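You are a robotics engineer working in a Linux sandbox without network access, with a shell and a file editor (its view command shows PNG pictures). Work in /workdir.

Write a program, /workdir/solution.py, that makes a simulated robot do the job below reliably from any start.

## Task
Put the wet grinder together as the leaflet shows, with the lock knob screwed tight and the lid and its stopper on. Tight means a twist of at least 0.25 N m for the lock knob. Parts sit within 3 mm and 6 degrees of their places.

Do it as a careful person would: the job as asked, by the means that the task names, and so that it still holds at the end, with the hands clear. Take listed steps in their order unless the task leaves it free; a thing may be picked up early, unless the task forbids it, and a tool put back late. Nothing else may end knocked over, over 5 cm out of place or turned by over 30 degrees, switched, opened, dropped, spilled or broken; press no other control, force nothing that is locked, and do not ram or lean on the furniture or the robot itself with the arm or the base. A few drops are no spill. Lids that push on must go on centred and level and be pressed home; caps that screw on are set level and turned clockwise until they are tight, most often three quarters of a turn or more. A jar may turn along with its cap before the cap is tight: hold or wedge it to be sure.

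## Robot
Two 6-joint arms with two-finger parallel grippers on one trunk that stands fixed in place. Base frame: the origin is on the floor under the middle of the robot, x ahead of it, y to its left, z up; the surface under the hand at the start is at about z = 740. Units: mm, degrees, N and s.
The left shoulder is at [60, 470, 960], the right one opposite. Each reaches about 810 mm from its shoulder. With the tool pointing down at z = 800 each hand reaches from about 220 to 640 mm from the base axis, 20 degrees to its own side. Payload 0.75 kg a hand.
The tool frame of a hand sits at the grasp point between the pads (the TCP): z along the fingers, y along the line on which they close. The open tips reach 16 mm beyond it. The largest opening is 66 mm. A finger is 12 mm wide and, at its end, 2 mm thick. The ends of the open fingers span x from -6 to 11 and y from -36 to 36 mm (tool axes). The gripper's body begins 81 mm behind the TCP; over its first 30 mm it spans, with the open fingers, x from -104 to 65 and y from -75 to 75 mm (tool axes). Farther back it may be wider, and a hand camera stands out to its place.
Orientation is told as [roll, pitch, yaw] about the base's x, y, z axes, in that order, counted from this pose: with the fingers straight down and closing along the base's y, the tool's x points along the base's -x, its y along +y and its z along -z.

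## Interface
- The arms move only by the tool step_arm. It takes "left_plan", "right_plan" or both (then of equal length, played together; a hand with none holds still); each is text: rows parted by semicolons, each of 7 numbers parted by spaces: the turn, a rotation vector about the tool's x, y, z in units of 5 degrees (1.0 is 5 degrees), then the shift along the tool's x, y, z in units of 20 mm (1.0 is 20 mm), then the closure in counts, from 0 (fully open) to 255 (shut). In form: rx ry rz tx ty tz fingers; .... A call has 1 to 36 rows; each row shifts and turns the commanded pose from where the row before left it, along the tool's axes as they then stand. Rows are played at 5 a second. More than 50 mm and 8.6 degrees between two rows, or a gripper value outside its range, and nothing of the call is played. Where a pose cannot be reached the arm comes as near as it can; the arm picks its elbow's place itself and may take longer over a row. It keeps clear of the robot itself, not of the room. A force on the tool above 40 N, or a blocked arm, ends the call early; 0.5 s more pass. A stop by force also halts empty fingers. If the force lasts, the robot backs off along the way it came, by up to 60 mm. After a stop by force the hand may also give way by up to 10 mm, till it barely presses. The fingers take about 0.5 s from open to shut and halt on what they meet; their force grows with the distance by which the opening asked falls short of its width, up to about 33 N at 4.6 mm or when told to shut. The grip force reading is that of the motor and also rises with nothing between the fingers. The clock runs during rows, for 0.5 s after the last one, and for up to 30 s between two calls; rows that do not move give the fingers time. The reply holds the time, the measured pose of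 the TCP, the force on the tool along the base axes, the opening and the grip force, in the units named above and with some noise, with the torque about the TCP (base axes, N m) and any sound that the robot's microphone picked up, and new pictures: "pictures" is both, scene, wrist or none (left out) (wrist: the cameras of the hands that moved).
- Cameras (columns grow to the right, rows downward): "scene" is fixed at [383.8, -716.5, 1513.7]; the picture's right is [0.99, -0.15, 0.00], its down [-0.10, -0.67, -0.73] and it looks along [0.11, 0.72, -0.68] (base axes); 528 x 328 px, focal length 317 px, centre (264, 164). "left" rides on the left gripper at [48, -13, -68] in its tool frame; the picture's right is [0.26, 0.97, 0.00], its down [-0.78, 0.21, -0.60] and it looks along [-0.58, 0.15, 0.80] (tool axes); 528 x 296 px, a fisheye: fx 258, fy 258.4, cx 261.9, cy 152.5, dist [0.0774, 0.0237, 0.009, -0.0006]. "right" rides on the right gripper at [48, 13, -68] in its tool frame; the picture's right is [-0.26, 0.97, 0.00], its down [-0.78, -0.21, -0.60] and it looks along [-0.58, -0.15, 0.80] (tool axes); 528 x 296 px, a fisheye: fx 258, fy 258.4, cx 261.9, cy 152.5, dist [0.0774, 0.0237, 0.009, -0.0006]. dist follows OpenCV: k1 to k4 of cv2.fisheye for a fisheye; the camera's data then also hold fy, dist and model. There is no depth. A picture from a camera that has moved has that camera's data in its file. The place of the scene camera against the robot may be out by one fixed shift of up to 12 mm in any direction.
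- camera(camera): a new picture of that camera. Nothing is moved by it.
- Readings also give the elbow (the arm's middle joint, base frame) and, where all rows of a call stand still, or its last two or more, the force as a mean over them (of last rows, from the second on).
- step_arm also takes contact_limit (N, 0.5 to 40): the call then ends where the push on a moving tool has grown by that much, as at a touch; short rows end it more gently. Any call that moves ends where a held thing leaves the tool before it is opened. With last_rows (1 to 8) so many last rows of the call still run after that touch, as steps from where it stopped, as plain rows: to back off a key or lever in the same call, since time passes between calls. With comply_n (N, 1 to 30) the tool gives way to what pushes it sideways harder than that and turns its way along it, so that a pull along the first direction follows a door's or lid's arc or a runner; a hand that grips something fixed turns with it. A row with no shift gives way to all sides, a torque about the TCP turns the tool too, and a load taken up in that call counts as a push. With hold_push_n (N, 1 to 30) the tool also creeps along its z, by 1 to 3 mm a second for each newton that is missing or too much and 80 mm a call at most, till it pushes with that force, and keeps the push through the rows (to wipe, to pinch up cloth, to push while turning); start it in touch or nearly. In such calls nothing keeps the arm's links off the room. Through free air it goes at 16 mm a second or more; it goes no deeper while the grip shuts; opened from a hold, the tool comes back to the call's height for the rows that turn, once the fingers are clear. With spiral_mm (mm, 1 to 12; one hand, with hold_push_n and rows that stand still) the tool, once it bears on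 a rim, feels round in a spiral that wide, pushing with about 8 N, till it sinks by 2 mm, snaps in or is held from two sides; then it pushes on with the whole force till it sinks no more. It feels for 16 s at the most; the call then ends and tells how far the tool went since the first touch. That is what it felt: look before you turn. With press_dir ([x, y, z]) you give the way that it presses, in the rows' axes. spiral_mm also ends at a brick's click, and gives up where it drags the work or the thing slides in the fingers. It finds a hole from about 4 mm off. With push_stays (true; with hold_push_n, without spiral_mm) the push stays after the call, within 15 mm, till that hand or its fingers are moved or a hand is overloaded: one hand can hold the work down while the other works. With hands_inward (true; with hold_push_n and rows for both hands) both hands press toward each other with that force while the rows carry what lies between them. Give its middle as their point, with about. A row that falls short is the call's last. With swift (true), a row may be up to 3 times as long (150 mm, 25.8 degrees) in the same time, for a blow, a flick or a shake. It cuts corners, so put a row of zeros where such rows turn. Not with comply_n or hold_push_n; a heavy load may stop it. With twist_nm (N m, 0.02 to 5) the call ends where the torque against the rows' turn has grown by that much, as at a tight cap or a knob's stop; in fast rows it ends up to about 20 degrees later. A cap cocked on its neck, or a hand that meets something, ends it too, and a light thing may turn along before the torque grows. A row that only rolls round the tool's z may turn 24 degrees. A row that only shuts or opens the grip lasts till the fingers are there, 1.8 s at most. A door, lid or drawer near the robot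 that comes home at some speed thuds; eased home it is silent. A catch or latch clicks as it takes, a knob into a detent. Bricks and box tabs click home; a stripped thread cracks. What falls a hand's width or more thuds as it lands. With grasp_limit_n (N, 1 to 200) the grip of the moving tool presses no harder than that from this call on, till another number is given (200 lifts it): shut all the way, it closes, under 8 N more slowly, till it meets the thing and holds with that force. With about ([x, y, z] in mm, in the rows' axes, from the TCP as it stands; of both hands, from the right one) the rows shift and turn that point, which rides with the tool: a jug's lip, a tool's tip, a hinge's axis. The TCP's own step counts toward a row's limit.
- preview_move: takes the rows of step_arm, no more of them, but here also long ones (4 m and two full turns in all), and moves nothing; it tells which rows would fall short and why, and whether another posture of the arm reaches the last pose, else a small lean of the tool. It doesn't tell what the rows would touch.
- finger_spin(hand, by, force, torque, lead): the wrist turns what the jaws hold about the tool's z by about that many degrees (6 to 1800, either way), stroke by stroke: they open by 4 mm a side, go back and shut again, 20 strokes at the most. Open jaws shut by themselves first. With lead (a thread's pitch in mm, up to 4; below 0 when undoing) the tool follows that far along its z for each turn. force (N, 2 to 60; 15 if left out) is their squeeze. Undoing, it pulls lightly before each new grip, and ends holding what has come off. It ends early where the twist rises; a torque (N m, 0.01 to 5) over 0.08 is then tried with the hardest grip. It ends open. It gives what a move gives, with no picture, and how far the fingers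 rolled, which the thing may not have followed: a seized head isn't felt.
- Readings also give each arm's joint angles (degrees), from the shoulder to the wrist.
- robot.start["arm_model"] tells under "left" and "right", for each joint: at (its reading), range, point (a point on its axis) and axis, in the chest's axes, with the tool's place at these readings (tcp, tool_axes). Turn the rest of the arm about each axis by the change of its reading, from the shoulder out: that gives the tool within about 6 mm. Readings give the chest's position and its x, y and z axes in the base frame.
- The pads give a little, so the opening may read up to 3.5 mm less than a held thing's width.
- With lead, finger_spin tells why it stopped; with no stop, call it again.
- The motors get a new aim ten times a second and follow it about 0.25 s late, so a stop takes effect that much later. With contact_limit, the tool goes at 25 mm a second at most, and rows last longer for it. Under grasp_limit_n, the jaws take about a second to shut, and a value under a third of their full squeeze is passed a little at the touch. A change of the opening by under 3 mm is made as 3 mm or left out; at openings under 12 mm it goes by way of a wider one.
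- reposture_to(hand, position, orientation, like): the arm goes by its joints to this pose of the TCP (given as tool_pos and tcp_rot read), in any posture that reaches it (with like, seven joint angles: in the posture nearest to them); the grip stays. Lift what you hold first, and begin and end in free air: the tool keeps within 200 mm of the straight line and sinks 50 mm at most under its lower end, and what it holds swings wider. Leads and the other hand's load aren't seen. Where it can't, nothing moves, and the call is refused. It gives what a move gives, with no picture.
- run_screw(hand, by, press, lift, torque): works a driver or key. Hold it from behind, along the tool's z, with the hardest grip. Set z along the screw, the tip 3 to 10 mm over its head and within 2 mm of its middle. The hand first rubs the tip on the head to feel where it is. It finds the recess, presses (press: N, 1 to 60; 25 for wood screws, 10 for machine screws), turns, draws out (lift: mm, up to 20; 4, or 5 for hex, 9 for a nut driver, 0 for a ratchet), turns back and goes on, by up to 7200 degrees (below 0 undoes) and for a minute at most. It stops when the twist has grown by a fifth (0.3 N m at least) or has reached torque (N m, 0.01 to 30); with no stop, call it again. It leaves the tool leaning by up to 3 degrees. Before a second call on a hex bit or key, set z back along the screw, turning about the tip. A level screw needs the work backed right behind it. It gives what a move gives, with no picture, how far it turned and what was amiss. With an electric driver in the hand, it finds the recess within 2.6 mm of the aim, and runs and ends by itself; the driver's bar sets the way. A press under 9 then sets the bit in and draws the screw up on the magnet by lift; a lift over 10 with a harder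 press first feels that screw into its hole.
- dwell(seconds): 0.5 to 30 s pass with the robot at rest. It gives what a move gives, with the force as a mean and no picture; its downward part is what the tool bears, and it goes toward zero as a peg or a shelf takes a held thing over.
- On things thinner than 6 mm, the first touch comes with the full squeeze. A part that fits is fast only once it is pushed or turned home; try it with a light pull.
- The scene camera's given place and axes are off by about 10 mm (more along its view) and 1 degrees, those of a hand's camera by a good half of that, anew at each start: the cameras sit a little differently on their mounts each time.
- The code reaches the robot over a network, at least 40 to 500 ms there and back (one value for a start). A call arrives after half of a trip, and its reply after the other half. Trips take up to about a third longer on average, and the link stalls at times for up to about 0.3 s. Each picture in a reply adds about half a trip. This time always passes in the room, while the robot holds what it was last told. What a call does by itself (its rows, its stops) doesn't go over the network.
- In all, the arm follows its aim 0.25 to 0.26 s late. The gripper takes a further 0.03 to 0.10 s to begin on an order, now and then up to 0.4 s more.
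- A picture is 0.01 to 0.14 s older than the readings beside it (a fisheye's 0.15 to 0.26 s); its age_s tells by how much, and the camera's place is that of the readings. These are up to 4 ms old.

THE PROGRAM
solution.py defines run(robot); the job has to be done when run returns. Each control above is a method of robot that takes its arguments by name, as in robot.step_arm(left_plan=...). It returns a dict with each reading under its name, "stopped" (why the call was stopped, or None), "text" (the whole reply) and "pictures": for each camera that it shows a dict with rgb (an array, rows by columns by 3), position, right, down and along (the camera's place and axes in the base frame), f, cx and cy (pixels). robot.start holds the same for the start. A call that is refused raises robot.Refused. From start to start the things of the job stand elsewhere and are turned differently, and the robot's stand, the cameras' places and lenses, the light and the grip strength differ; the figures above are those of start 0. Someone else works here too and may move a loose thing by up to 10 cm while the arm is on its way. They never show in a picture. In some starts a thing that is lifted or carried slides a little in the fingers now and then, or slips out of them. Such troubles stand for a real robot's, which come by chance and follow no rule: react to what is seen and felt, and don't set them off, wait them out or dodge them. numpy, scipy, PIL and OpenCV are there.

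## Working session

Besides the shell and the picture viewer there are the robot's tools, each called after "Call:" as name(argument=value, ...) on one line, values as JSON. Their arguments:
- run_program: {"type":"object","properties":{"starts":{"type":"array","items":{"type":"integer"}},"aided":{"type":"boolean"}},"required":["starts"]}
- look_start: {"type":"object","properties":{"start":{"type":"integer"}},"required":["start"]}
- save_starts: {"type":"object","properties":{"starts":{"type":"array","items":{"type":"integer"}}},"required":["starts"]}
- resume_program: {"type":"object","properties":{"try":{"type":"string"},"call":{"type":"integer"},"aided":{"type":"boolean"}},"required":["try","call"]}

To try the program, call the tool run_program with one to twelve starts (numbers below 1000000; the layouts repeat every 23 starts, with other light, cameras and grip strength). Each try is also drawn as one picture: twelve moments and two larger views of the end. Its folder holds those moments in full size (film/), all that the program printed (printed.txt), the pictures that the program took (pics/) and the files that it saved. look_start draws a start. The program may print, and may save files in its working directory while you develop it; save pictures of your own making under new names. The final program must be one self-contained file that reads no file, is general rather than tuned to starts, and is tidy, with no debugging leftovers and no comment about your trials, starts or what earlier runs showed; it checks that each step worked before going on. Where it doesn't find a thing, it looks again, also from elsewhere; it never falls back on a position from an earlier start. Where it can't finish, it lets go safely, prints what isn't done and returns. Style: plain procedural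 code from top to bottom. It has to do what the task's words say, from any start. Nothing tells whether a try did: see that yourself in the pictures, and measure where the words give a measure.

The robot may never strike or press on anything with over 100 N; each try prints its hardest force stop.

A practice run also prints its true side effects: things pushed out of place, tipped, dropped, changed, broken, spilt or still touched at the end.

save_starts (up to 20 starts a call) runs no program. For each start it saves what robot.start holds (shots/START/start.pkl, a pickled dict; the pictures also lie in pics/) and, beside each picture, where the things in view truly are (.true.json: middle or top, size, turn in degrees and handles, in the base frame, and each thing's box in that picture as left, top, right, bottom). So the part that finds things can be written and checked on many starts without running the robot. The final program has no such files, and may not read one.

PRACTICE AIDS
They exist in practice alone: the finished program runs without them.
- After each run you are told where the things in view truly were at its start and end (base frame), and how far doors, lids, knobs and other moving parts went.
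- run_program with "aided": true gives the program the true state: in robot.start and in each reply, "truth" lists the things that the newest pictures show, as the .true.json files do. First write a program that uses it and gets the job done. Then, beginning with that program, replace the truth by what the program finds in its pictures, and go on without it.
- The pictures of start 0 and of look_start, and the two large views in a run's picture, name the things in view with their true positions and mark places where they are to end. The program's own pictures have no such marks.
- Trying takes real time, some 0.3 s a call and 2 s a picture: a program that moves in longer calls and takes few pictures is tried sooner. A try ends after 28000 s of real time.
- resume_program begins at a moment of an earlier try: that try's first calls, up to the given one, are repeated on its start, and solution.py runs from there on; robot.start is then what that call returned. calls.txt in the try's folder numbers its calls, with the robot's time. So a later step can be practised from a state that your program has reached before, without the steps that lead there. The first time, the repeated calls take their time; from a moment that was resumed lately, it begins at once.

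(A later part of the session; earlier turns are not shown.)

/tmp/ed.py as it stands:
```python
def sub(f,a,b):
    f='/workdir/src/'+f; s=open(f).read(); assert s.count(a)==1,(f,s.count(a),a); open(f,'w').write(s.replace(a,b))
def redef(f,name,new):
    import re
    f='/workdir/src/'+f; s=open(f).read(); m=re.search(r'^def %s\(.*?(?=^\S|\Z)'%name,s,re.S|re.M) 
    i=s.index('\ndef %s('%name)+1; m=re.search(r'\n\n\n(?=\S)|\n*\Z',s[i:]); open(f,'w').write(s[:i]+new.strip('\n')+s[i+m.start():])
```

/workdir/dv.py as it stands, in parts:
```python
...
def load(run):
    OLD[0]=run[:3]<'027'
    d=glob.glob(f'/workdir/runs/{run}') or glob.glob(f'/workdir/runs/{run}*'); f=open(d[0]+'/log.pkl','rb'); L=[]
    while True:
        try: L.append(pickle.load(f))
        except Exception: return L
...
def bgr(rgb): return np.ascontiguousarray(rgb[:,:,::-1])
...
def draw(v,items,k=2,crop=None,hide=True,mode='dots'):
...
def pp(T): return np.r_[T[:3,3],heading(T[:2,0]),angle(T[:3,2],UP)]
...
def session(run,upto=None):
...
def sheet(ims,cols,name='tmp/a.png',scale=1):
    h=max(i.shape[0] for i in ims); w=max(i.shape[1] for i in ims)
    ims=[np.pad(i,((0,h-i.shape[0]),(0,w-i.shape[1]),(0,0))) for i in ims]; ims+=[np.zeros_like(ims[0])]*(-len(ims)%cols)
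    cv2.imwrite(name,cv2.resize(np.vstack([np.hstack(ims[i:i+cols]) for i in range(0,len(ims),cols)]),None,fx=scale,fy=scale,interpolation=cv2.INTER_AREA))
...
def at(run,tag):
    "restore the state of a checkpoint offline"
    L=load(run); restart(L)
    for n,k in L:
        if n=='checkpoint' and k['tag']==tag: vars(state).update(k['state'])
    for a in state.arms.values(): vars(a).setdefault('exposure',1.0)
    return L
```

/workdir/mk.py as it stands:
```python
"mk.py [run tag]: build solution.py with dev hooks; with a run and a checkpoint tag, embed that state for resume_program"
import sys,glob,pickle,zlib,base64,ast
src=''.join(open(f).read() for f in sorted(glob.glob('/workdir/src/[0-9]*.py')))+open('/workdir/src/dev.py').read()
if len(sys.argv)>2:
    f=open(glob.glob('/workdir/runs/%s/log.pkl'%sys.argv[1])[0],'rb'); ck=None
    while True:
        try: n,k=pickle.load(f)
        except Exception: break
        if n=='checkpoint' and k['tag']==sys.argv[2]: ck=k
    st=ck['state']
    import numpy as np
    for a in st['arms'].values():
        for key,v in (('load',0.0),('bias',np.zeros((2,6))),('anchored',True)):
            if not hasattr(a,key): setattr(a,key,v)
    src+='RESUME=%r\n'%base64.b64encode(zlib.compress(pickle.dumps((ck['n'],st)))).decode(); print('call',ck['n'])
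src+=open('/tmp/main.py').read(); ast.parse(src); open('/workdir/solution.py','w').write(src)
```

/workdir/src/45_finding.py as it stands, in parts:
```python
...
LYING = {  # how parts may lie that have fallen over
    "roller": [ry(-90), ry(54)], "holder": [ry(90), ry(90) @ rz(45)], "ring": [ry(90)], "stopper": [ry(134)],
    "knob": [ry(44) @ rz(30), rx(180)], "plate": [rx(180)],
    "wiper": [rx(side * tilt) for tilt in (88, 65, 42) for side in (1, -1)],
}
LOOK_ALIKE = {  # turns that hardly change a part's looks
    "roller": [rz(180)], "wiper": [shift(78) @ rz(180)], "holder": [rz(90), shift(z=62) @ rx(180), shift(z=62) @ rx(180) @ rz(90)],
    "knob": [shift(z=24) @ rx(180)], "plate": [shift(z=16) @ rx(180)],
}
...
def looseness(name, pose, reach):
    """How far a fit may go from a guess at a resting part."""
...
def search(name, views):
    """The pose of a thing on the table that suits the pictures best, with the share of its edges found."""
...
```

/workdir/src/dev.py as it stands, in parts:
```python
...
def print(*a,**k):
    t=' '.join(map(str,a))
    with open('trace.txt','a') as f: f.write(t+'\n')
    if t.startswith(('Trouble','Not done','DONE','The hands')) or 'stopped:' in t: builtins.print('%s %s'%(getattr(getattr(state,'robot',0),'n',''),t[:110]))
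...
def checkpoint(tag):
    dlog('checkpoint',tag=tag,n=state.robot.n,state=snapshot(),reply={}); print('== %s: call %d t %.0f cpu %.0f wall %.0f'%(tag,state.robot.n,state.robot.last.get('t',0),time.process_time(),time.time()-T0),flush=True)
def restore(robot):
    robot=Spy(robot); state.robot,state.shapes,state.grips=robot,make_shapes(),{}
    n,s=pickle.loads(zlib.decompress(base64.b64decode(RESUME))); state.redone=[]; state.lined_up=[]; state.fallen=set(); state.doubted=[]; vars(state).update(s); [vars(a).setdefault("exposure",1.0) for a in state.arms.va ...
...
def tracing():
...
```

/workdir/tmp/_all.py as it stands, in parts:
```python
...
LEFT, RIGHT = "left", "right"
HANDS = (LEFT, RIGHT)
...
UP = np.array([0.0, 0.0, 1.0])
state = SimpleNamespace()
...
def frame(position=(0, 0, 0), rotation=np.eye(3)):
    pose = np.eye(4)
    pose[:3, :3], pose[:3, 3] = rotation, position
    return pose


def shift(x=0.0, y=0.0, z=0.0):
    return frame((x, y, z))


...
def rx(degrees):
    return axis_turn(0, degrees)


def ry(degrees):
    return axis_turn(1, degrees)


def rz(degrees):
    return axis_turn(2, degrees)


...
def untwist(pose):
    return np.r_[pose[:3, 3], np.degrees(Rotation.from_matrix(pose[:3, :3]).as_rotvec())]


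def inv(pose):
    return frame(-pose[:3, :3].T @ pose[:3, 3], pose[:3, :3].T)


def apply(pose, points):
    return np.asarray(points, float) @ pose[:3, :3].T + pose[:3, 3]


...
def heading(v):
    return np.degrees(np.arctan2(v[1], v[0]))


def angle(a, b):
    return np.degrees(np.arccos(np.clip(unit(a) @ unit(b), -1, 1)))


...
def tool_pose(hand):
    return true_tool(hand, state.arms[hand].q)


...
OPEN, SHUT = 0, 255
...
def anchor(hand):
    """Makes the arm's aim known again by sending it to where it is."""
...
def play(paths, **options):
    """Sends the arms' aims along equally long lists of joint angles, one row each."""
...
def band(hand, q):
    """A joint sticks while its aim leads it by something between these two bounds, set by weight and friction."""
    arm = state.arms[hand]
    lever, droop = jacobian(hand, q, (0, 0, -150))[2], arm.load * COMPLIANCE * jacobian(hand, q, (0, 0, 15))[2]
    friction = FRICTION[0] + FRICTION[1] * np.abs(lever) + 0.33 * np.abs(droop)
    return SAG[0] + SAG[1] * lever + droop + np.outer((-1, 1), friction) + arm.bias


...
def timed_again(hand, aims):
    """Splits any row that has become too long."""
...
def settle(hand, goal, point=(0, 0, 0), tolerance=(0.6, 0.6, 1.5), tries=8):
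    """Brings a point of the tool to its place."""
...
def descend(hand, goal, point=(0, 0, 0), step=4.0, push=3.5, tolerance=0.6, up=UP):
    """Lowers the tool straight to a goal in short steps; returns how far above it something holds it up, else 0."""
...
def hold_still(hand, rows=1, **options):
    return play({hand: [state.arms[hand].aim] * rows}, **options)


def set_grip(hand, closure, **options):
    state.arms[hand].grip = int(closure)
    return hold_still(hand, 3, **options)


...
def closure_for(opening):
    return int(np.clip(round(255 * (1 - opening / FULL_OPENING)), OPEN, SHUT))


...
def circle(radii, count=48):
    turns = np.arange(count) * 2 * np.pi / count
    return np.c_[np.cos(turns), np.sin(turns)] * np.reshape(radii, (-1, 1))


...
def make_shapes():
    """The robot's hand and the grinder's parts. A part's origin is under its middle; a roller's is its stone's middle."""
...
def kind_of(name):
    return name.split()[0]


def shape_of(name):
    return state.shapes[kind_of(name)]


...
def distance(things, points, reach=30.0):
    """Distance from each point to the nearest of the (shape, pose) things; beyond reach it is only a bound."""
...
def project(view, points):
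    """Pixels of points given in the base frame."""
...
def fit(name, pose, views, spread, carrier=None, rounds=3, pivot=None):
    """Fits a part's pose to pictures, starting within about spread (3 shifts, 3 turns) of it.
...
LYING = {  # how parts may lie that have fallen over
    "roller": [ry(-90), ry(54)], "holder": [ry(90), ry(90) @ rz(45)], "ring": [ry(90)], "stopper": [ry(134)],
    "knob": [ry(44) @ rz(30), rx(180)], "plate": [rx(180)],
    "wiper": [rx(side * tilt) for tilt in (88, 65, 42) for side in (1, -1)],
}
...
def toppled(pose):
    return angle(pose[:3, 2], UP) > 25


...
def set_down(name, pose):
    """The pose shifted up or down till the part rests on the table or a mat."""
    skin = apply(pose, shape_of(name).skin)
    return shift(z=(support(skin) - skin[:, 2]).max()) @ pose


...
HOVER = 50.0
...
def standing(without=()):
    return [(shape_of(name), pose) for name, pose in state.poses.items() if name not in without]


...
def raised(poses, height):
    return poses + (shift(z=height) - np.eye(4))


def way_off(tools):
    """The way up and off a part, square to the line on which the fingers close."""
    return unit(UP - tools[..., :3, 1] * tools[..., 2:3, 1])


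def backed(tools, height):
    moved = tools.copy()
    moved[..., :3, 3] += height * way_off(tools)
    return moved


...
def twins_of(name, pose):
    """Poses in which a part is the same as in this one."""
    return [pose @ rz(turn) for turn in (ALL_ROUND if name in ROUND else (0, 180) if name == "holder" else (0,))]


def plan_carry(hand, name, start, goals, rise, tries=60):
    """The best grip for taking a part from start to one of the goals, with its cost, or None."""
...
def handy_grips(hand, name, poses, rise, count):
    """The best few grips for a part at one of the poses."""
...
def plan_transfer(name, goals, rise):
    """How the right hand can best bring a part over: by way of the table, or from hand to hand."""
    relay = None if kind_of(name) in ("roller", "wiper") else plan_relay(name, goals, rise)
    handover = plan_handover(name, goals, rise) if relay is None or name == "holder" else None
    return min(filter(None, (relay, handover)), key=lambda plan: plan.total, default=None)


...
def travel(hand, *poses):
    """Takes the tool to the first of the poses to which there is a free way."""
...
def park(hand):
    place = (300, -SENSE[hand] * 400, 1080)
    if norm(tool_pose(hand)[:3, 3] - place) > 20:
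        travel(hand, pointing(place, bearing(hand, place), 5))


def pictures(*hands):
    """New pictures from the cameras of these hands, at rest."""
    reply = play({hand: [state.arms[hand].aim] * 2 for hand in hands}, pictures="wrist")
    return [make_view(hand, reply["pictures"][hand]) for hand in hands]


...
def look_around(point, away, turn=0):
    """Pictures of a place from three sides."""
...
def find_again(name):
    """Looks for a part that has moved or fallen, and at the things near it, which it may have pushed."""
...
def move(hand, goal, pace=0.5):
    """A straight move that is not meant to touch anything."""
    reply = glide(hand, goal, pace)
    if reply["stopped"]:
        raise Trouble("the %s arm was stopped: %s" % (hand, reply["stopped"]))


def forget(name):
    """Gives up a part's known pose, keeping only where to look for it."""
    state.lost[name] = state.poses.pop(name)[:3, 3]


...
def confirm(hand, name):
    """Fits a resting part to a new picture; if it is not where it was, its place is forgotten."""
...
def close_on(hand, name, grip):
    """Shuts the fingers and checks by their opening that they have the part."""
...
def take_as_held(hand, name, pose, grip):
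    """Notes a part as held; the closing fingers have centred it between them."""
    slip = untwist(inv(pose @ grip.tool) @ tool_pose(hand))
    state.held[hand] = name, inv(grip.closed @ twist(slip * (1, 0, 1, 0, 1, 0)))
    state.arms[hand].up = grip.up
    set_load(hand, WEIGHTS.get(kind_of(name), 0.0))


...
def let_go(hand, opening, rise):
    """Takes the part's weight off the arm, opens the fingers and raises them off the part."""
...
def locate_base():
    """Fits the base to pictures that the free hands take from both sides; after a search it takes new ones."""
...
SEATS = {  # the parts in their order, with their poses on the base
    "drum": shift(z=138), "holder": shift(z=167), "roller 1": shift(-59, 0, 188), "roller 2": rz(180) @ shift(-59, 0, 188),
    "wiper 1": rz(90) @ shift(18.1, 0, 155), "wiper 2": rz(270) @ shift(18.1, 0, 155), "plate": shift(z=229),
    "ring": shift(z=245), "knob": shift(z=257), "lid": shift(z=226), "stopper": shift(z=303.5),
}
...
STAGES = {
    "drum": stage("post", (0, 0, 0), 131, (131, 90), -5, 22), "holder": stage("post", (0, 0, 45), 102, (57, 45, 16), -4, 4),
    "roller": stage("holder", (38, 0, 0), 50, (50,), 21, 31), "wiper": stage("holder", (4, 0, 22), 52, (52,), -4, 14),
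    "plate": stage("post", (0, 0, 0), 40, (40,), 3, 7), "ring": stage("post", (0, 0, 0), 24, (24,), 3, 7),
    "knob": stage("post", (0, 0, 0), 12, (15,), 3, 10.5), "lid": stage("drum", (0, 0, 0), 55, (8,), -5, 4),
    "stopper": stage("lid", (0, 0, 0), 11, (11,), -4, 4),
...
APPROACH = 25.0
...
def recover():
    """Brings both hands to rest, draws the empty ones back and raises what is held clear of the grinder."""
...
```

View /workdir/tmp/a.png

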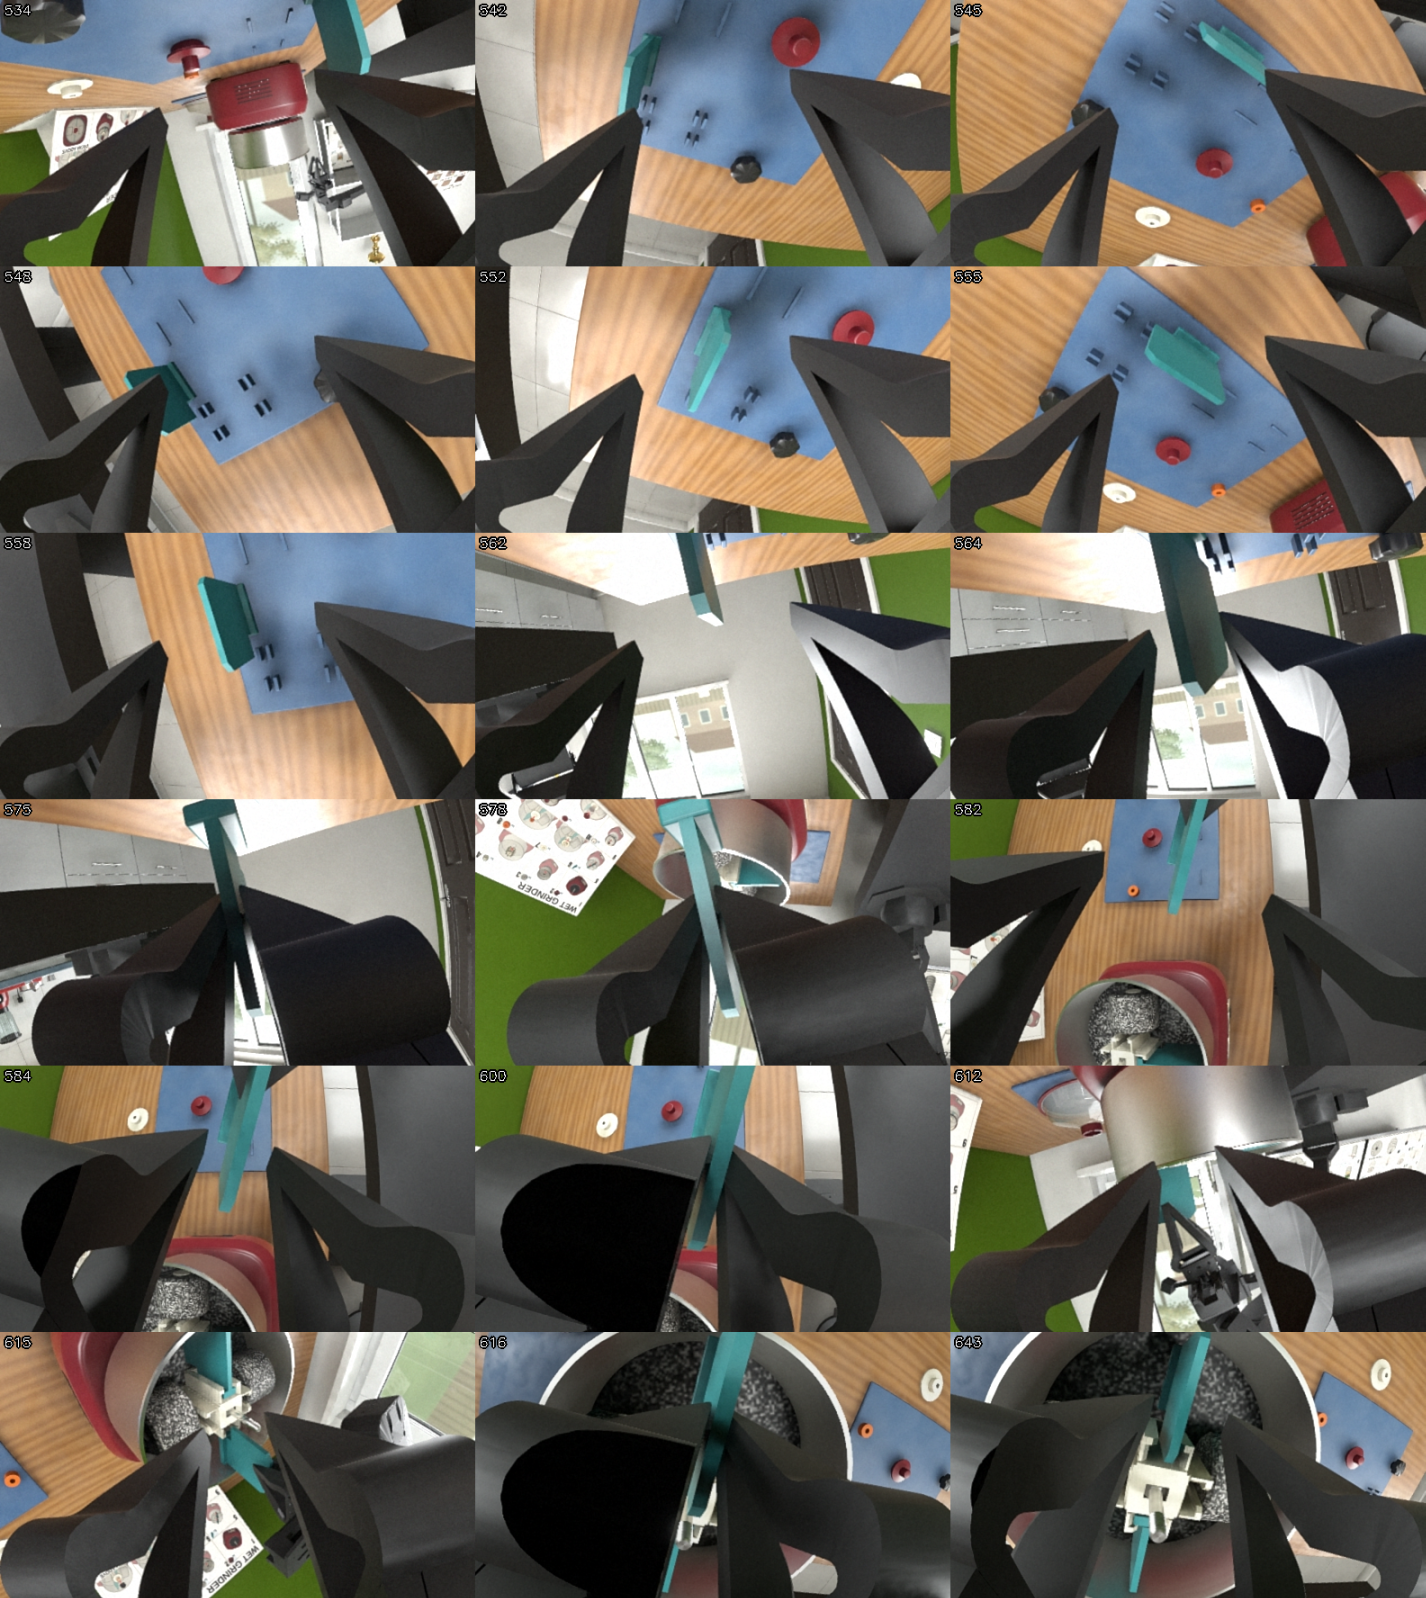

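```bash
cd /workdir && export OMP_NUM_THREADS=1 && cat > /tmp/e1.py <<'EOF'
exec(open('/tmp/ed.py').read())
sub('45_finding.py','for side in (1, -1)],\n}','for side in (1, -1)] + [ry(-90)],\n}')
sub('45_finding.py','''    "roller": [rz(180)], "wiper": [shift(78) @ rz(180)], "holder": [rz(90), shift(z=62) @ rx(180), shift(z=62) @ rx(180) @ rz(90)],
''','''    "roller": [rz(180)], "holder": [rz(90), shift(z=62) @ rx(180), shift(z=62) @ rx(180) @ rz(90)],
    "wiper": [shift(78) @ rz(180), shift(76) @ ry(-90), shift(2) @ rz(180) @ ry(-90)],
''')
EOF
python3 /tmp/e1.py; cat > /tmp/t_c.py <<'EOF'
exec(open('/workdir/dv.py').read())
L,V=session('047_start348','trouble 534')
for n,k in L:
    if n=='checkpoint' and k['tag']=='trouble 534': vars(state).update(k['state'])
name='wiper 2'
for hi in (548,558):
    W=[v for v in V if 540<v.n<=hi]; t=time.time()
    P,q=search(name,W); print(hi,pp(P),P[:3,0],q,time.time()-t)
state.poses[name]=P
for v in V:
    if v.n in (562,564): P2,q=fit(name,P,[v],looseness(name,P,4)); print(v.n,q,untwist(inv(P)@P2))
low=0; goals=raised(np.array(twins_of(name,state.poses['base']@SEATS[name])),low); rise=STAGES['wiper'].clear+APPROACH
t=time.time(); pl=plan_transfer(name,goals,rise); print(pl and (pl.total,pl.give.cost,pp(P@pl.give.grip.tool),pp(pl.place)),time.time()-t)
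EOF
python3 /tmp/t_c.py &
cat > /tmp/t_d.py <<'EOF'
exec(open('/workdir/dv.py').read())
for s in (341,346,347,348,349,350,351,352):
    L=load('047_start%d'%s); o=[]
    for n,k in L[1:]:
        r=k['reply']
        if 'left_opening' in r and k['n']<260 and 22<r['left_opening']<27 and r['left_grip_force']>10: o.append('%d:%.1f/%.0f'%(k['n'],r['left_opening'],r['left_grip_force']))
    print(s,' '.join(o[:10]),flush=True)
EOF
python3 /tmp/t_d.py; wait
```

```text
341 88:25.5/27 89:25.5/26 90:24.4/24 91:24.4/24 132:25.9/26 133:25.9/26 159:25.2/26 160:25.2/26 161:24.4/25 162:24.4/25
346 131:25.9/34 132:25.9/33 133:25.9/33 134:25.9/33 135:25.9/33 136:25.9/33 137:25.9/33 138:25.9/33 139:25.9/33 140:25.9/33
347 135:25.5/32 136:25.5/32 137:25.5/33 138:25.3/33 139:24.6/33 140:24.6/33 141:24.6/33 142:24.6/33 143:24.6/33 144:24.6/33
348 88:25.1/33 89:25.1/34 90:24.6/33 91:24.6/33 92:24.6/33 93:24.6/33 94:24.6/33 95:24.6/33 96:24.6/33 97:24.6/33
349 135:25.0/28 136:25.0/28 137:24.7/28 138:24.7/28 139:24.7/28 140:24.7/28 141:24.7/28 142:24.7/28 143:24.7/28 144:24.7/28
350 90:25.9/33 91:25.9/33 92:25.7/33 93:25.7/33 94:25.7/33 95:25.7/33 96:25.7/33 97:25.7/33 98:25.7/33 99:25.7/33
351 90:25.8/32 91:25.8/33 92:24.6/34 93:24.6/33 94:24.6/33 95:24.6/33 96:24.6/33 97:24.6/33 98:24.6/33 99:24.6/33
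352 91:25.6/23 92:25.6/22 93:24.6/23 94:24.6/23 95:24.6/23 96:24.6/23 97:24.6/23 98:24.6/23 99:24.6/23 100:24.6/23
548 [ 381.04 -358.61  748.38 -149.72   89.93] [-0. -0.  1.] 0.4465509182797114 1.2372467517852783
558 [ 381.25 -358.51  748.34 -177.81   90.  ] [-0. -0.  1.] 0.46419470397886253 1.928948163986206
562 0.2216133653112129 [ 0.36  0.46  0.14  0.2  -0.05 -0.06]
564 0.2563367196369545 [ 0.2   0.24  0.56  0.05  0.14 -0.03]
(np.float64(6.865295093127707), np.float64(1.6454395171683776), array([ 380.11, -316.75,  817.94,  -88.69,  150.  ]), array([ 300.  ,  -30.  , 1040.  , -100.14,   30.  ])) 0.7604503631591797
```

```bash
cd /workdir && cat > /tmp/main.py <<'EOF'
def slide(tag,g0):
    v=pictures(LEFT); g=state.held[LEFT][1]
    R=[fit('drum',g@shift(z=-d),v,(2,1,3,1.5,3,1.5),LEFT,pivot=inv(g)[:3,3]) for d in (0,5,10,15)]
    g,q=max(R,key=lambda r:r[1]); state.held[LEFT]='drum',g
    builtins.print(state.robot.n,tag,'share %.2f'%q,'tool in drum',(inv(g)-inv(g0))[:3,3].round(1),'tilt %.1f'%angle((tool_pose(LEFT)@g)[:3,2],UP),'z %.0f'%(tool_pose(LEFT)@g)[2,3],'grip',state.robot.last['left_grip_force'])
def cycle(ramp,p1,p2):
    name='drum'; hand=LEFT
    goals=np.array(twins_of(name,state.poses['base']@SEATS[name]))
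    plan=plan_carry(LEFT,name,state.poses[name],goals,156)
    set_grip(hand, OPEN)
    travel(hand, backed(state.poses[name] @ plan.grip.tool, HOVER)); confirm(hand, name)
    state.arms[hand].grip = closure_for(plan.opening)
    move(hand, backed(state.poses[name] @ plan.grip.tool, 20)); confirm(hand, name)
    goal = state.poses[name] @ plan.grip.tool
    settle(hand, backed(goal, 20), tolerance=(1.5, 1.5, 5), tries=3)
    descend(hand, goal, step=5, tolerance=1.0, up=way_off(goal))
    settle(hand, goal, tolerance=(1.2, 1.2, 1), tries=4)
    close_on(hand, name, plan.grip)
    o=state.origins[hand] = state.poses.pop(name)
    take_as_held(hand, name, o, plan.grip); g0=state.held[hand][1]; t0=tool_pose(hand)
    arm=state.arms[hand]
    if ramp: play({hand: timed_again(hand, np.linspace(arm.aim, arm.q + band(hand, arm.q).mean(0), ramp+1)[1:])})
    move(hand, raised(tool_pose(hand), HOVER), p1); slide('ramp %d lift %.2f'%(ramp,p1),g0)
    hold_still(hand,25); slide('  still 5 s',g0)
    move(hand, raised(tool_pose(hand), 150), p2); slide('  up %.2f'%p2,g0)
    move(hand, raised(o@inv(state.held[hand][1]), 20), p2); slide('  down %.2f'%p2,g0)
    descend(hand, raised(o@inv(state.held[hand][1]), -5), step=3, push=3, tolerance=2)
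    let_go(hand, 50, HOVER)
    state.poses[name] = frame(np.r_[state.poses[name][:2, 3], o[2, 3]], o[:3, :3])
def run(robot):
    restore(robot); park(RIGHT)
    for a in ((8,.12,.25),(0,.3,.6),(8,.12,.25),(0,.3,.6),(8,.3,.4),(0,.12,.15)):
        try: cycle(*a)
        except Trouble as t:
            builtins.print('trouble',t); recover()
            if 'drum' not in state.poses: find_again('drum')
EOF
python3 mk.py 047_start352 base
```

```text
call 77
```

Call:
resume_program(try="047_start352", call=77)

```text
start 352: the program ran to its end; ended at 491 s after 197 calls; force stops 0; side effects: none; picture: runs/048_start352/film.png
truly, at the start (base frame, mm): grinder base middle [495.0, 104.0, 875.0], turned -91.0 degrees; grinder drum middle [394.0, 391.0, 795.0], turned 99.0 degrees; roller holder middle [644.0, -141.0, 776.0], turned 39.0 degrees; stone roller middle [419.0, -137.0, 782.0], turned -90.0 degrees; batter wiper middle [390.0, -368.0, 785.0], turned -90.0 degrees; stone roller middle [419.0, -242.0, 782.0], turned -90.0 degrees; batter wiper middle [450.0, -368.0, 785.0], turned -90.0 degrees; pressure plate middle [575.0, -240.0, 756.0], turned 90.0 degrees; buffer ring middle [509.0, -76.0, 746.0], turned 39.0 degrees; grinder lid middle [634.0, 428.0, 792.0], turned 99.0 degrees; lid stopper middle [508.0, -305.0, 763.0], turned 90.0 degrees; lock knob middle [668.0, -373.0, 752.0], turned 117.0 degrees; draining board middle [490.0, -260.0, 751.0], turned -90.0 degrees; draining board middle [513.0, 409.0, 744.0], turned -81.0 degrees
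truly, at the end (base frame, mm): grinder base middle [412.0, 118.0, 875.0], turned -94.0 degrees; grinder drum middle [393.0, 389.0, 795.0], turned 108.0 degrees; roller holder middle [644.0, -141.0, 776.0], turned 39.0 degrees; stone roller middle [419.0, -137.0, 782.0], turned -90.0 degrees; batter wiper middle [390.0, -368.0, 785.0], turned -90.0 degrees; stone roller middle [419.0, -242.0, 782.0], turned -90.0 degrees; batter wiper middle [450.0, -368.0, 785.0], turned -90.0 degrees; pressure plate middle [575.0, -240.0, 756.0], turned 90.0 degrees; buffer ring middle [509.0, -76.0, 746.0], turned 39.0 degrees; grinder lid middle [650.0, 431.0, 792.0], turned 99.0 degrees; lid stopper middle [508.0, -305.0, 763.0], turned 90.0 degrees; lock knob middle [668.0, -373.0, 752.0], turned 117.0 degrees; draining board middle [546.0, 414.0, 744.0], turned -81.0 degrees; draining board middle [490.0, -260.0, 751.0], turned -90.0 degrees
96 ramp 8 lift 0.12 share 0.48 tool in drum [-0.6 -0.2  9. ] tilt 1.0 z 792 grip 22.3
98   still 5 s share 0.49 tool in drum [-0.6 -0.2  9.1] tilt 1.4 z 794 grip 22.8
100   up 0.25 share 0.46 tool in drum [-0.7 -0.3  9.2] tilt 1.9 z 948 grip 23.6
102   down 0.25 share 0.47 tool in drum [-0.8 -0.3  9.2] tilt 0.2 z 768 grip 22.9
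129 ramp 0 lift 0.30 share 0.40 tool in drum [-1.  -0.4  1. ] tilt 1.3 z 799 grip 22.8
131   still 5 s share 0.41 tool in drum [-1.2 -0.4  1.1] tilt 1.6 z 801 grip 22.9
133   up 0.60 share 0.40 tool in drum [-1.1 -0.4  1. ] tilt 2.2 z 955 grip 22.5
135   down 0.60 share 0.41 tool in drum [-1.1 -0.5  1. ] tilt 0.6 z 768 grip 22.7
161    [161] stopped: stopped in row 12 (left hand): the held thing left the tool; the commanded pose is now the m
trouble the drum slipped out of the left hand
190 ramp 0 lift 0.30 share 0.40 tool in drum [-0.6 -0.3  2.2] tilt 1.4 z 799 grip 23.2
192   still 5 s share 0.38 tool in drum [-0.7 -0.4  2.2] tilt 1.7 z 800 grip 23.4
194   up 0.60 share 0.39 tool in drum [-0.5 -0.4  2. ] tilt 2.0 z 956 grip 23.1
196   down 0.60 share 0.38 tool in drum [-0.8 -0.4  2.4] tilt 0.4 z 766 grip 23.1
223 ramp 8 lift 0.30 share 0.40 tool in drum [-0.9 -0.4  1. ] tilt 0.9 z 799 grip 22.9
225   still 5 s share 0.40 tool in drum [-0.7 -0.3  0.7] tilt 1.1 z 801 grip 22.5
227   up 0.40 share 0.40 tool in drum [-0.6 -0.3  0.8] tilt 1.6 z 957 grip 22.7
229   down 0.40 share 0.40 tool in drum [-1.  -0.4  1. ] tilt 0.3 z 767 grip 23.3
256 ramp 0 lift 0.12 share 0.43 tool in drum [-0.9 -0.4  1.1] tilt 1.1 z 800 grip 23.2
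258   still 5 s share 0.42 tool in drum [-1.  -0.4  1.1] tilt 1.3 z 801 grip 23.0
260   up 0.15 share 0.42 tool in drum [-1.  -0.5  1. ] tilt 1.8 z 957 grip 22.6
262   down 0.15 share 0.40 tool in drum [-1.  -0.4  1. ] tilt 0.4 z 767 grip 22.3
```

```bash
cd /workdir && awk '$1>=925 && $1<=1075 {printf "%s:%s%s ", $1, $2, ($4=="step_arm"?"":"R")}' runs/046_start341/calls.txt; echo; grep -n "ring on" -A22 runs/047_start341/trace.txt | cut -c1-130
```

```text
925:1462.1R 926:1469.1 927:1470.2 928:1471.3R 929:1477.3 930:1478.3 931:1479.5R 932:1482.6 933:1483.7 934:1485.1 935:1486.1R 936:1494.1 937:1496.4 938:1497.5 939:1498.5R 940:1505.7 941:1506.8 942:1507.8R 943:1515.6 944:1516.7 945:1517.7R 946:1522.0 947:1523.7 948:1524.6R 949:1527.9 950:1529.0 951:1530.0R 952:1534.8 953:1535.9 954:1536.9R 955:1540.0 956:1541.1 957:1542.5 958:1543.4R 959:1550.0 960:1551.1 961:1552.1R 962:1557.5 963:1558.6 964:1559.6R 965:1562.7 966:1563.8 967:1580.9R 968:1585.8 969:1587.1 970:1588.2R 971:1591.5 972:1592.6 973:1593.7R 974:1598.5 975:1599.5 976:1600.6R 977:1603.6 978:1604.7 979:1624.5 980:1625.4R 981:1631.0 982:1632.1 983:1633.1R 984:1638.7 985:1639.8 986:1640.8R 987:1643.5 988:1644.6 989:1646.0 990:1646.9R 991:1651.6 992:1652.7 993:1653.7R 994:1661.4 995:1662.5 996:1663.5R 997:1667.0 998:1668.1 999:1669.5 1000:1670.5R 1001:1675.4 1002:1676.5 1003:1677.6R 1004:1681.6 1005:1682.7 1006:1683.8R 1007:1690.6 1008:1691.7 1009:1693.0 1010:1694.0R 1011:1700.8 1012:1701.9 1013:1702.9R 1014:1710.9 1015:1712.0 1016:1713.0R 1017:1715.2 1018:1716.2 1019:1717.2R 1020:1721.5 1021:1722.8 1022:1723.7R 1023:1725.5 1024:1726.5 1025:1727.6R 1026:1732.1 1027:1733.2 1028:1734.2R 1029:1741.5 1030:1742.6 1031:1744.0 1032:1744.9R 1033:1749.9 1034:1751.0 1035:1752.0R 1036:1755.6 1037:1756.7 1038:1757.7R 1039:1760.2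 1040:1761.3 1041:1773.2R 1042:1779.0 1043:1780.3 1044:1781.2R 1045:1785.3 1046:1786.4 1047:1787.5R 1048:1791.0 1049:1792.1 1050:1793.2R 1051:1800.9 1052:1801.9 1053:1816.5R 1054:1819.8 1055:1821.1 1056:1822.0R 1057:1827.1 1058:1828.2 1059:1830.2 1060:1831.3 1061:1832.5 1062:1833.4 1063:1834.5 1064:1835.3 1065:1836.2 1066:1837.2 1067:1838.1 1068:1839.0 1069:1840.0 1070:1840.8 1071:1841.7 1072:1842.7 1073:1844.2 1074:1845.7 1075:1848.1 
262:== ring on: call 864 t 1329 cpu 112 wall 1182
263-   [870] fit knob in confirm by r: 0.43 d [-0.3  0.3  0.1 -0.   0.  -0.4]
264-   [872] fit knob in confirm by r: 0.39 d [ 0.2  0.   0.3 -0.  -0.   0.1]
265-   [880] close_on right knob opening 37.0
266-   [882] fit knob in fitted by r: 0.52 d [ 0.1 -0.3 -0.3 -0.   0.1  0.1]
267-== knob fetch 882: call 882 t 1357 cpu 115 wall 1203
268-   [885] fit knob in fitted by r: 0.48 d [-0.   0.  -0.1  0.2 -0.4  0.2]
269-== knob fetch 897: call 897 t 1377 cpu 115 wall 1219
270-   [903] fit knob in confirm by l: 0.51 d [-0.  -0.3  0.5 -0.   0.  -0.3]
271-   [905] fit knob in confirm by l: 0.55 d [-0.2  0.4  0.7 -0.  -0.  -0.5]
272-   [911] close_on left knob opening 36.6
273-   [913] fit knob in fitted by l: 0.61 d [-0.4  0.2 -0.4  0.2 -0.1  0.4]
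274-== knob held: call 913 t 1402 cpu 116 wall 1235
275-   [926] fit knob in fitted by l: 0.43 d [-0.1  0.1  0.2 -0.1 -0.2  0.1]
276-   [926] fit knob in fitted by rrl: 0.37 d [-0.5  0.1  0.8 -0.  -1.7  0.1]
277-   [926] fit knob in fitted by rrl: 0.38 d [-0.5  0.2  0.8 -0.2 -2.6  0.1]
278-   [926] fit knob in misplacement by r: 0.47 d [-1.9  0.4 -1.1  0.   0.   0. ]
279-   [926] fit post in misplacement by r: 0.41 d [-0.1  0.  -0.4 -0.  -0.   0. ]
280-   [926] fit knob in misplacement by r: 0.46 d [-0.9  1.7 -0.3 -0.   0.   0. ]
281-   [926] fit post in misplacement by r: 0.44 d [ 0.1 -0.2  0.1  0.   0.  -0. ]
282-   [926] fit knob in misplacement by l: 0.43 d [-0.2 -0.1  0.5 -0.   0.   0. ]
283-   [926] fit post in misplacement by l: 0.00 d [0. 0. 0. 0. 0. 0.]
284-   [926] misplacement [-1.51  1.68 -0.56]
```

```bash
cd /workdir && awk '$1>=850 && $1<=925 {printf "%s:%s%s ", $1, $2, ($4=="step_arm"?"":"R")}' runs/046_start341/calls.txt; echo; cat > /tmp/main.py <<'EOF'
def run(robot):
    restore(robot); tracing()
    for h in HANDS: anchor(h)
    builtins.print(pp(state.poses['knob']))
    forget('knob'); state.fallen.add('knob')
    locate_base(); checkpoint('lost')
    views=look_around(state.lost['knob'],225)
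    pose,share=search('knob',views)
    builtins.print(pp(pose),share)
    views+=look_around(pose[:3,3],175,40)
    checkpoint('looked')
EOF
python3 mk.py 047_start341 'knob fetch 897'
```

```text
850:1310.4 851:1311.4 852:1312.3 853:1313.2 854:1314.2 855:1315.1 856:1316.4 857:1317.9 858:1319.0R 859:1320.7 860:1321.6R 861:1325.8 862:1327.3 863:1328.2R 864:1333.0 865:1334.0 866:1335.5 867:1336.5 868:1337.5 869:1338.5 870:1339.4 871:1340.3 872:1341.2 873:1342.0 874:1343.0 875:1344.5 876:1346.0 877:1348.6 878:1349.5R 879:1351.0 880:1351.9R 881:1353.4 882:1354.3R 883:1359.2 884:1360.5 885:1361.4R 886:1365.0 887:1366.0 888:1367.0R 889:1371.0 890:1372.0 891:1373.0R 892:1378.6 893:1379.7 894:1386.9 895:1387.8R 896:1391.2 897:1392.3 898:1393.4R 899:1398.3 900:1399.4 901:1400.5R 902:1406.7 903:1407.8 904:1420.6 905:1421.6R 906:1424.5 907:1425.6 908:1426.6R 909:1431.4 910:1432.5 911:1433.5R 912:1439.8 913:1440.9 914:1442.3 915:1443.2R 916:1445.8 917:1446.8 918:1447.8R 919:1453.2 920:1454.3 921:1455.3R 922:1458.6 923:1459.7 924:1461.1 925:1462.1R 
call 897
```

Call:
resume_program(try="046_start341", call=904)

```text
start 341: the program ran to its end; ended at 1501 s after 36 calls; force stops 0; side effects: none; picture: runs/049_start341/film.png
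truly, at the start (base frame, mm): grinder base middle [494.0, 112.0, 875.0], turned -89.0 degrees; grinder drum middle [375.0, 420.0, 795.0], turned 114.0 degrees; roller holder middle [680.0, -144.0, 771.0], turned 70.0 degrees; stone roller middle [419.0, -137.0, 782.0], turned -90.0 degrees; batter wiper middle [390.0, -368.0, 785.0], turned -90.0 degrees; stone roller middle [419.0, -242.0, 782.0], turned -90.0 degrees; batter wiper middle [450.0, -368.0, 785.0], turned -90.0 degrees; pressure plate middle [575.0, -240.0, 756.0], turned 90.0 degrees; buffer ring middle [713.0, -270.0, 746.0], turned 163.0 degrees; grinder lid middle [644.0, 421.0, 792.0], turned 89.0 degrees; lid stopper middle [496.0, -164.0, 763.0], turned 65.0 degrees; lock knob middle [540.0, -390.0, 760.0], turned 40.0 degrees; draining board middle [490.0, -260.0, 751.0], turned -90.0 degrees
truly, at the end (base frame, mm): grinder base middle [435.0, 149.0, 875.0], turned -95.0 degrees; grinder drum middle [437.0, 149.0, 926.0], turned 110.0 degrees; roller holder middle [437.0, 149.0, 938.0], turned 85.0 degrees; stone roller middle [440.0, 200.0, 927.0], turned 86.0 degrees; batter wiper middle [380.0, 154.0, 931.0], turned 176.0 degrees; stone roller middle [434.0, 98.0, 927.0], turned -92.0 degrees; batter wiper middle [495.0, 143.0, 931.0], turned -4.0 degrees; pressure plate middle [436.0, 150.0, 977.0], turned 156.0 degrees; buffer ring middle [437.0, 150.0, 991.0], turned -133.0 degrees; grinder lid middle [644.0, 421.0, 792.0], turned 89.0 degrees; lid stopper middle [496.0, -164.0, 763.0], turned 65.0 degrees; lock knob middle [311.0, -19.0, 759.0], turned 92.0 degrees; draining board middle [490.0, -260.0, 751.0], turned -90.0 degrees; draining board middle [522.0, 423.0, 744.0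], turned -91.0 degrees; lunch carrier leaflet middle [-40.0, 691.0, 1113.0], turned 0.0 degrees
[287.3 -18.8 740.  120.    0. ]
[309.3 -25.1 746.3  58.1  34.4] 0.2978657164601149
```

```bash
cd /workdir && export OMP_NUM_THREADS=1 && cat > /tmp/t_c.py <<'EOF'
exec(open('/workdir/dv.py').read())
L,V=session('049_start341','looked')
for n,k in L:
    if n=='checkpoint' and k['tag']=='looked': vars(state).update(k['state'])
W=V[-6:]; P,q=search('knob',W); print(pp(P),q)
def crop(v,p,k=6,w=420):
    c=project(v,p); M=np.float32([[k,0,w/2-c[0]*k],[0,k,w/2-c[1]*k]]); return (255*(cv2.warpAffine(bgr(v.rgb),M,(w,w),flags=cv2.INTER_CUBIC)/255.)**.6).astype(np.uint8)
sheet([crop(v,np.array([311,-19,759.]),4,300) for v in W]+[draw(v,[('knob',P)],4,300) for v in W],6,scale=.9)
EOF
ls runs/013_start0/log.pkl; python3 /tmp/t_c.py
```

```text
runs/013_start0/log.pkl
[316.99 -13.4  744.15 -42.72  30.11] 0.22922101822874352
```

View /workdir/tmp/a.png

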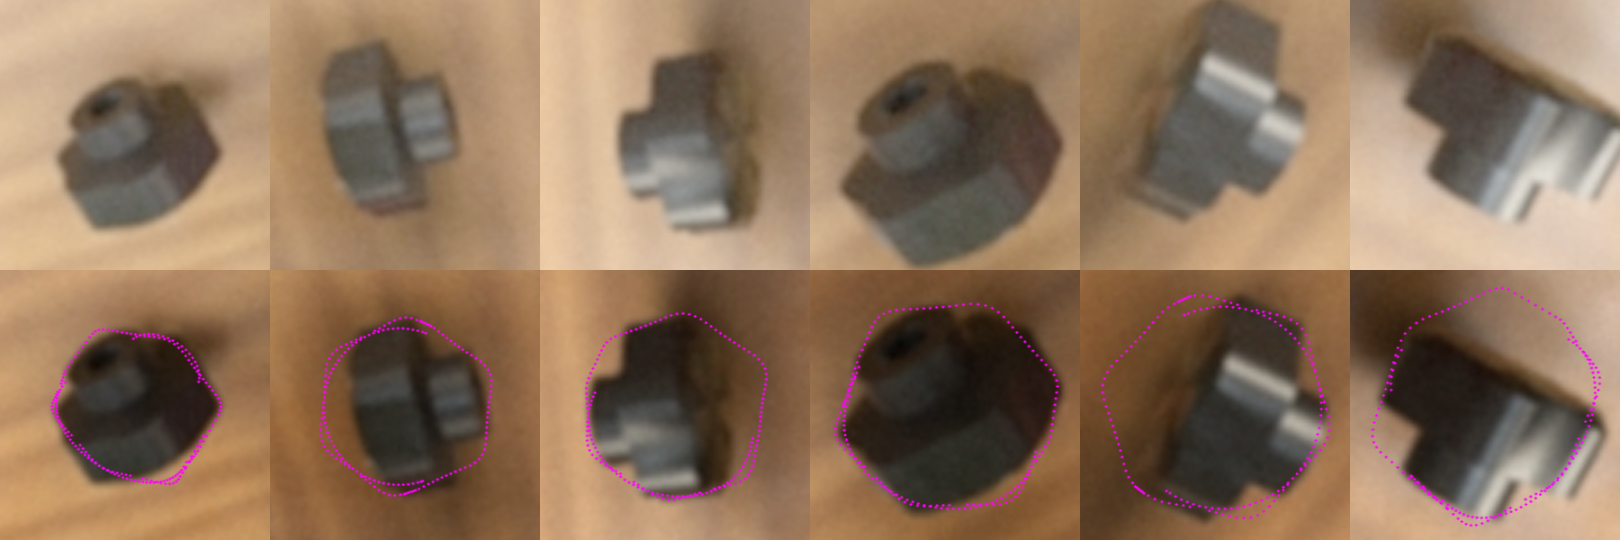

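```bash
cd /workdir && export OMP_NUM_THREADS=1 && cat > /tmp/e1.py <<'EOF'
exec(open('/tmp/ed.py').read())
sub('45_finding.py','''"stopper": [ry(134)],
    "knob": [ry(44) @ rz(30), rx(180)],''','''"stopper": [ry(134), rx(180)],
    "knob": [ry(44) @ rz(30), ry(90) @ rz(30), rx(180)],''')
sub('45_finding.py','''    "wiper": [shift(78) @ rz(180), shift(76) @ ry(-90), shift(2) @ rz(180) @ ry(-90)],
''','''    "wiper": [shift(39, 0, 39 if tilt % 180 else 37) @ rz(turn) @ ry(tilt) @ shift(-39, 0, -37)
              for turn, tilt in product((0, 180), (0, 180, 270)) if turn or tilt],
''')
EOF
python3 /tmp/e1.py; cat > /tmp/t_e.py <<'EOF'
exec(open('/workdir/dv.py').read())
def go(run,tag,name,pick):
    L,V=session(run,tag)
    for n,k in L:
        if n=='checkpoint' and k['tag']==tag: vars(state).update(k['state'])
    for W in pick(V):
        t=time.time(); P,q=search(name,W); print(name,len(W),pp(P),'%.2f %.1fs'%(q,time.time()-t))
    state.poses[name]=P
    low=max(STAGES[kind_of(name)].low,0); goals=raised(np.array(twins_of(name,state.poses['base']@SEATS[name])),low); rise=STAGES[kind_of(name)].clear+APPROACH-low
    pl=plan_carry(LEFT,name,P,goals,rise); print('direct',pl and pl.cost)
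    t=time.time(); pl=plan_transfer(name,goals,rise); print(pl and (pl.total,pl.give.cost,pl.take is None,pp(P@pl.give.grip.tool)),time.time()-t)
go('049_start341','looked','knob',lambda V:(V[-6:-3],V[-6:]))
go('047_start348','trouble 534','wiper 2',lambda V:[[v for v in V if 540<v.n<=hi] for hi in (548,558)])
go('047_start348','trouble 433','wiper 1',lambda V:[[v for v in V if 433<v.n<=447]])
EOF
python3 /tmp/t_e.py; cat /tmp/t_fall.py
```

```text
knob 3 [300.9  -21.7  757.62  89.2   88.75] 0.46 5.3s
knob 6 [300.92 -21.54 758.03  90.22  89.43] 0.41 9.7s
direct None
None 3.8675074577331543
wiper 2 3 [ 381.04 -358.61  748.38 -149.72   89.93] 0.45 1.6s
wiper 2 6 [ 381.25 -358.51  748.34 -177.81   90.  ] 0.46 2.5s
direct None
(np.float64(6.865295093127692), np.float64(1.6454395171683796), False, array([ 380.11, -316.75,  817.94,  -88.69,  150.  ])) 0.82320237159729
wiper 1 3 [ 381.34 -358.47  748.41 -155.24   89.94] 0.66 1.5s
direct None
(np.float64(4.671012790815682), np.float64(2.1455995697879193), False, array([ 380.24, -319.36,  820.45,  -88.64,  179.85])) 0.9815511703491211
exec(open('/workdir/dv.py').read())
names=sys.argv[1].split(','); N=int(sys.argv[2]); rng=np.random.default_rng(5); tot={}
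EXTRA={'holder':[rx(180)],'knob':[rx(180)],'plate':[rx(180)]}
for s in map(int,sys.argv[3:]):
    if glob.glob('runs/012_start%d'%s): session('012_start%d'%s)
    else: sviews(s)
    state.poses,state.table_edge=pickle.load(open(f'tmp/poses_{s}.pkl','rb')); P=state.poses; note('board',P['board'])
    st=plan_drag(); note('base',frame(st)@P['base']); B=P['base']
    for n in SEATS:
        clear,low=STAGES[kind_of(n)].clear,STAGES[kind_of(n)].low; low=max(low,0); goals,rise=raised(np.array(twins_of(n,B@SEATS[n])),low),clear+APPROACH-low
        if kind_of(n) in names:
            P0=P[n]; sh=shape_of(n)
            for i,ly in enumerate([np.eye(4)]+LYING.get(kind_of(n),[])+[e for e in EXTRA.get(kind_of(n),[]) if not any(np.allclose(e,l) for l in LYING.get(kind_of(n),[]))]):
                for k in range(N):
                    for _ in range(100):
                        c=apply(P0,sh.middle)[:2] if rng.random()<.6 or kind_of(n) in('drum','lid','roller','wiper') else np.array([320,-30.])
                        c=c+rng.uniform(20,100)*circle(1,360)[rng.integers(360)]
                        T=set_down(n,shift(*c,0)@rz(rng.uniform(0,360))@ly@frame(-sh.middle)); sk=apply(T,sh.skin)
                        if distance(standing((n,'board','mat','racks')),sk).min()>6 and sk[:,0].min()>state.table_edge: break
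                    P[n]=T; t0=time.time()
                    p=plan_carry(LEFT,n,T,goals,rise); q=None
                    if not p: q=plan_transfer(n,goals,rise)
                    a=tot.setdefault((kind_of(n),i),[0,0,0,[]]); a[0]+=1; a[2]=max(a[2],round(time.time()-t0))
                    if not p and not q: a[1]+=1; a[3].append('S%d(%d,%d y%d g%d h%d)'%(s,*c,heading(T[:2,2] if toppled(T) and i else T[:2,0]),distance(standing((n,'board','mat','racks')),sk,99).min(),len(handy_grips(RIGHT,n,[T],HOVER,5))))
        P[n]=B@SEATS[n]
for k,a in tot.items(): print(k,'%d/%d none, %ds'%(a[1],a[0],a[2]),' '.join(a[3][:7]))
```

```bash
cd /workdir && export OMP_NUM_THREADS=1 && cat > /tmp/t_fall2.py <<'EOF'
exec(open('/workdir/dv.py').read())
names=sys.argv[1].split(','); N=int(sys.argv[2]); rng=np.random.default_rng(5); tot={}
for s in map(int,sys.argv[3:]):
    f=f'/workdir/tmp/ck_{s}.pkl'
    if not os.path.exists(f):
        L=at('047_start%d'%s,'base'); pickle.dump({k:v for k,v in vars(state).items() if k not in('robot','shapes','grips')},open(f,'wb'))
    if not hasattr(state,'shapes'): state.shapes=make_shapes(); state.grips={}
    vars(state).update(pickle.load(open(f,'rb'))); P=state.poses; B=P['base']
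    for n in SEATS:
        clear,low=STAGES[kind_of(n)].clear,STAGES[kind_of(n)].low; low=max(low,0); goals,rise=raised(np.array(twins_of(n,B@SEATS[n])),low),clear+APPROACH-low
        if kind_of(n) in names:
            P0=P[n]; sh=shape_of(n); state.lost[n]=0
            for i,ly in enumerate([np.eye(4)]+LYING.get(kind_of(n),[])):
                for k in range(N):
                    for _ in range(100):
                        c=apply(P0,sh.middle)[:2] if rng.random()<.5 or kind_of(n) in('drum','lid','roller','wiper') else np.array([300,-30.])
                        c=c+rng.uniform(10,70)*circle(1,360)[rng.integers(360)]
                        T=set_down(n,shift(*c,0)@rz(rng.uniform(0,360))@ly@frame(-sh.middle)); sk=apply(T,sh.skin)
                        if distance(standing((n,'board','mat','racks')),sk).min()>6 and sk[:,0].min()>state.table_edge: break
                    P[n]=T; t0=time.time()
                    p=plan_carry(LEFT,n,T,goals,rise); q=None
                    if not p: q=plan_transfer(n,goals,rise)
                    a=tot.setdefault((kind_of(n),i),[0,0,0,[],0]); a[0]+=1; a[2]=max(a[2],round(time.time()-t0)); a[4]+=bool(q and q.take)
                    if not p and not q: a[1]+=1; a[3].append('(%d,%d y%d g%d h%d)'%(*c,heading(T[:2,2] if toppled(T) and i else T[:2,0]),distance(standing((n,'board','mat','racks')),sk,99).min(),len(handy_grips(RIGHT,n,[T],HOVER,5))))
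        P[n]=B@SEATS[n]
for k,a in tot.items(): print(k,'%d/%d none, %d handover, %ds'%(a[1],a[0],a[4],a[2]),' '.join(a[3][:8]))
EOF
time python3 /tmp/t_fall2.py knob,ring,stopper,plate 4 341 346 347 349
```

```text
Still running in the background as job /tmp/bash_jobs.1000/6d3ee43d439b (pid 4153).
```

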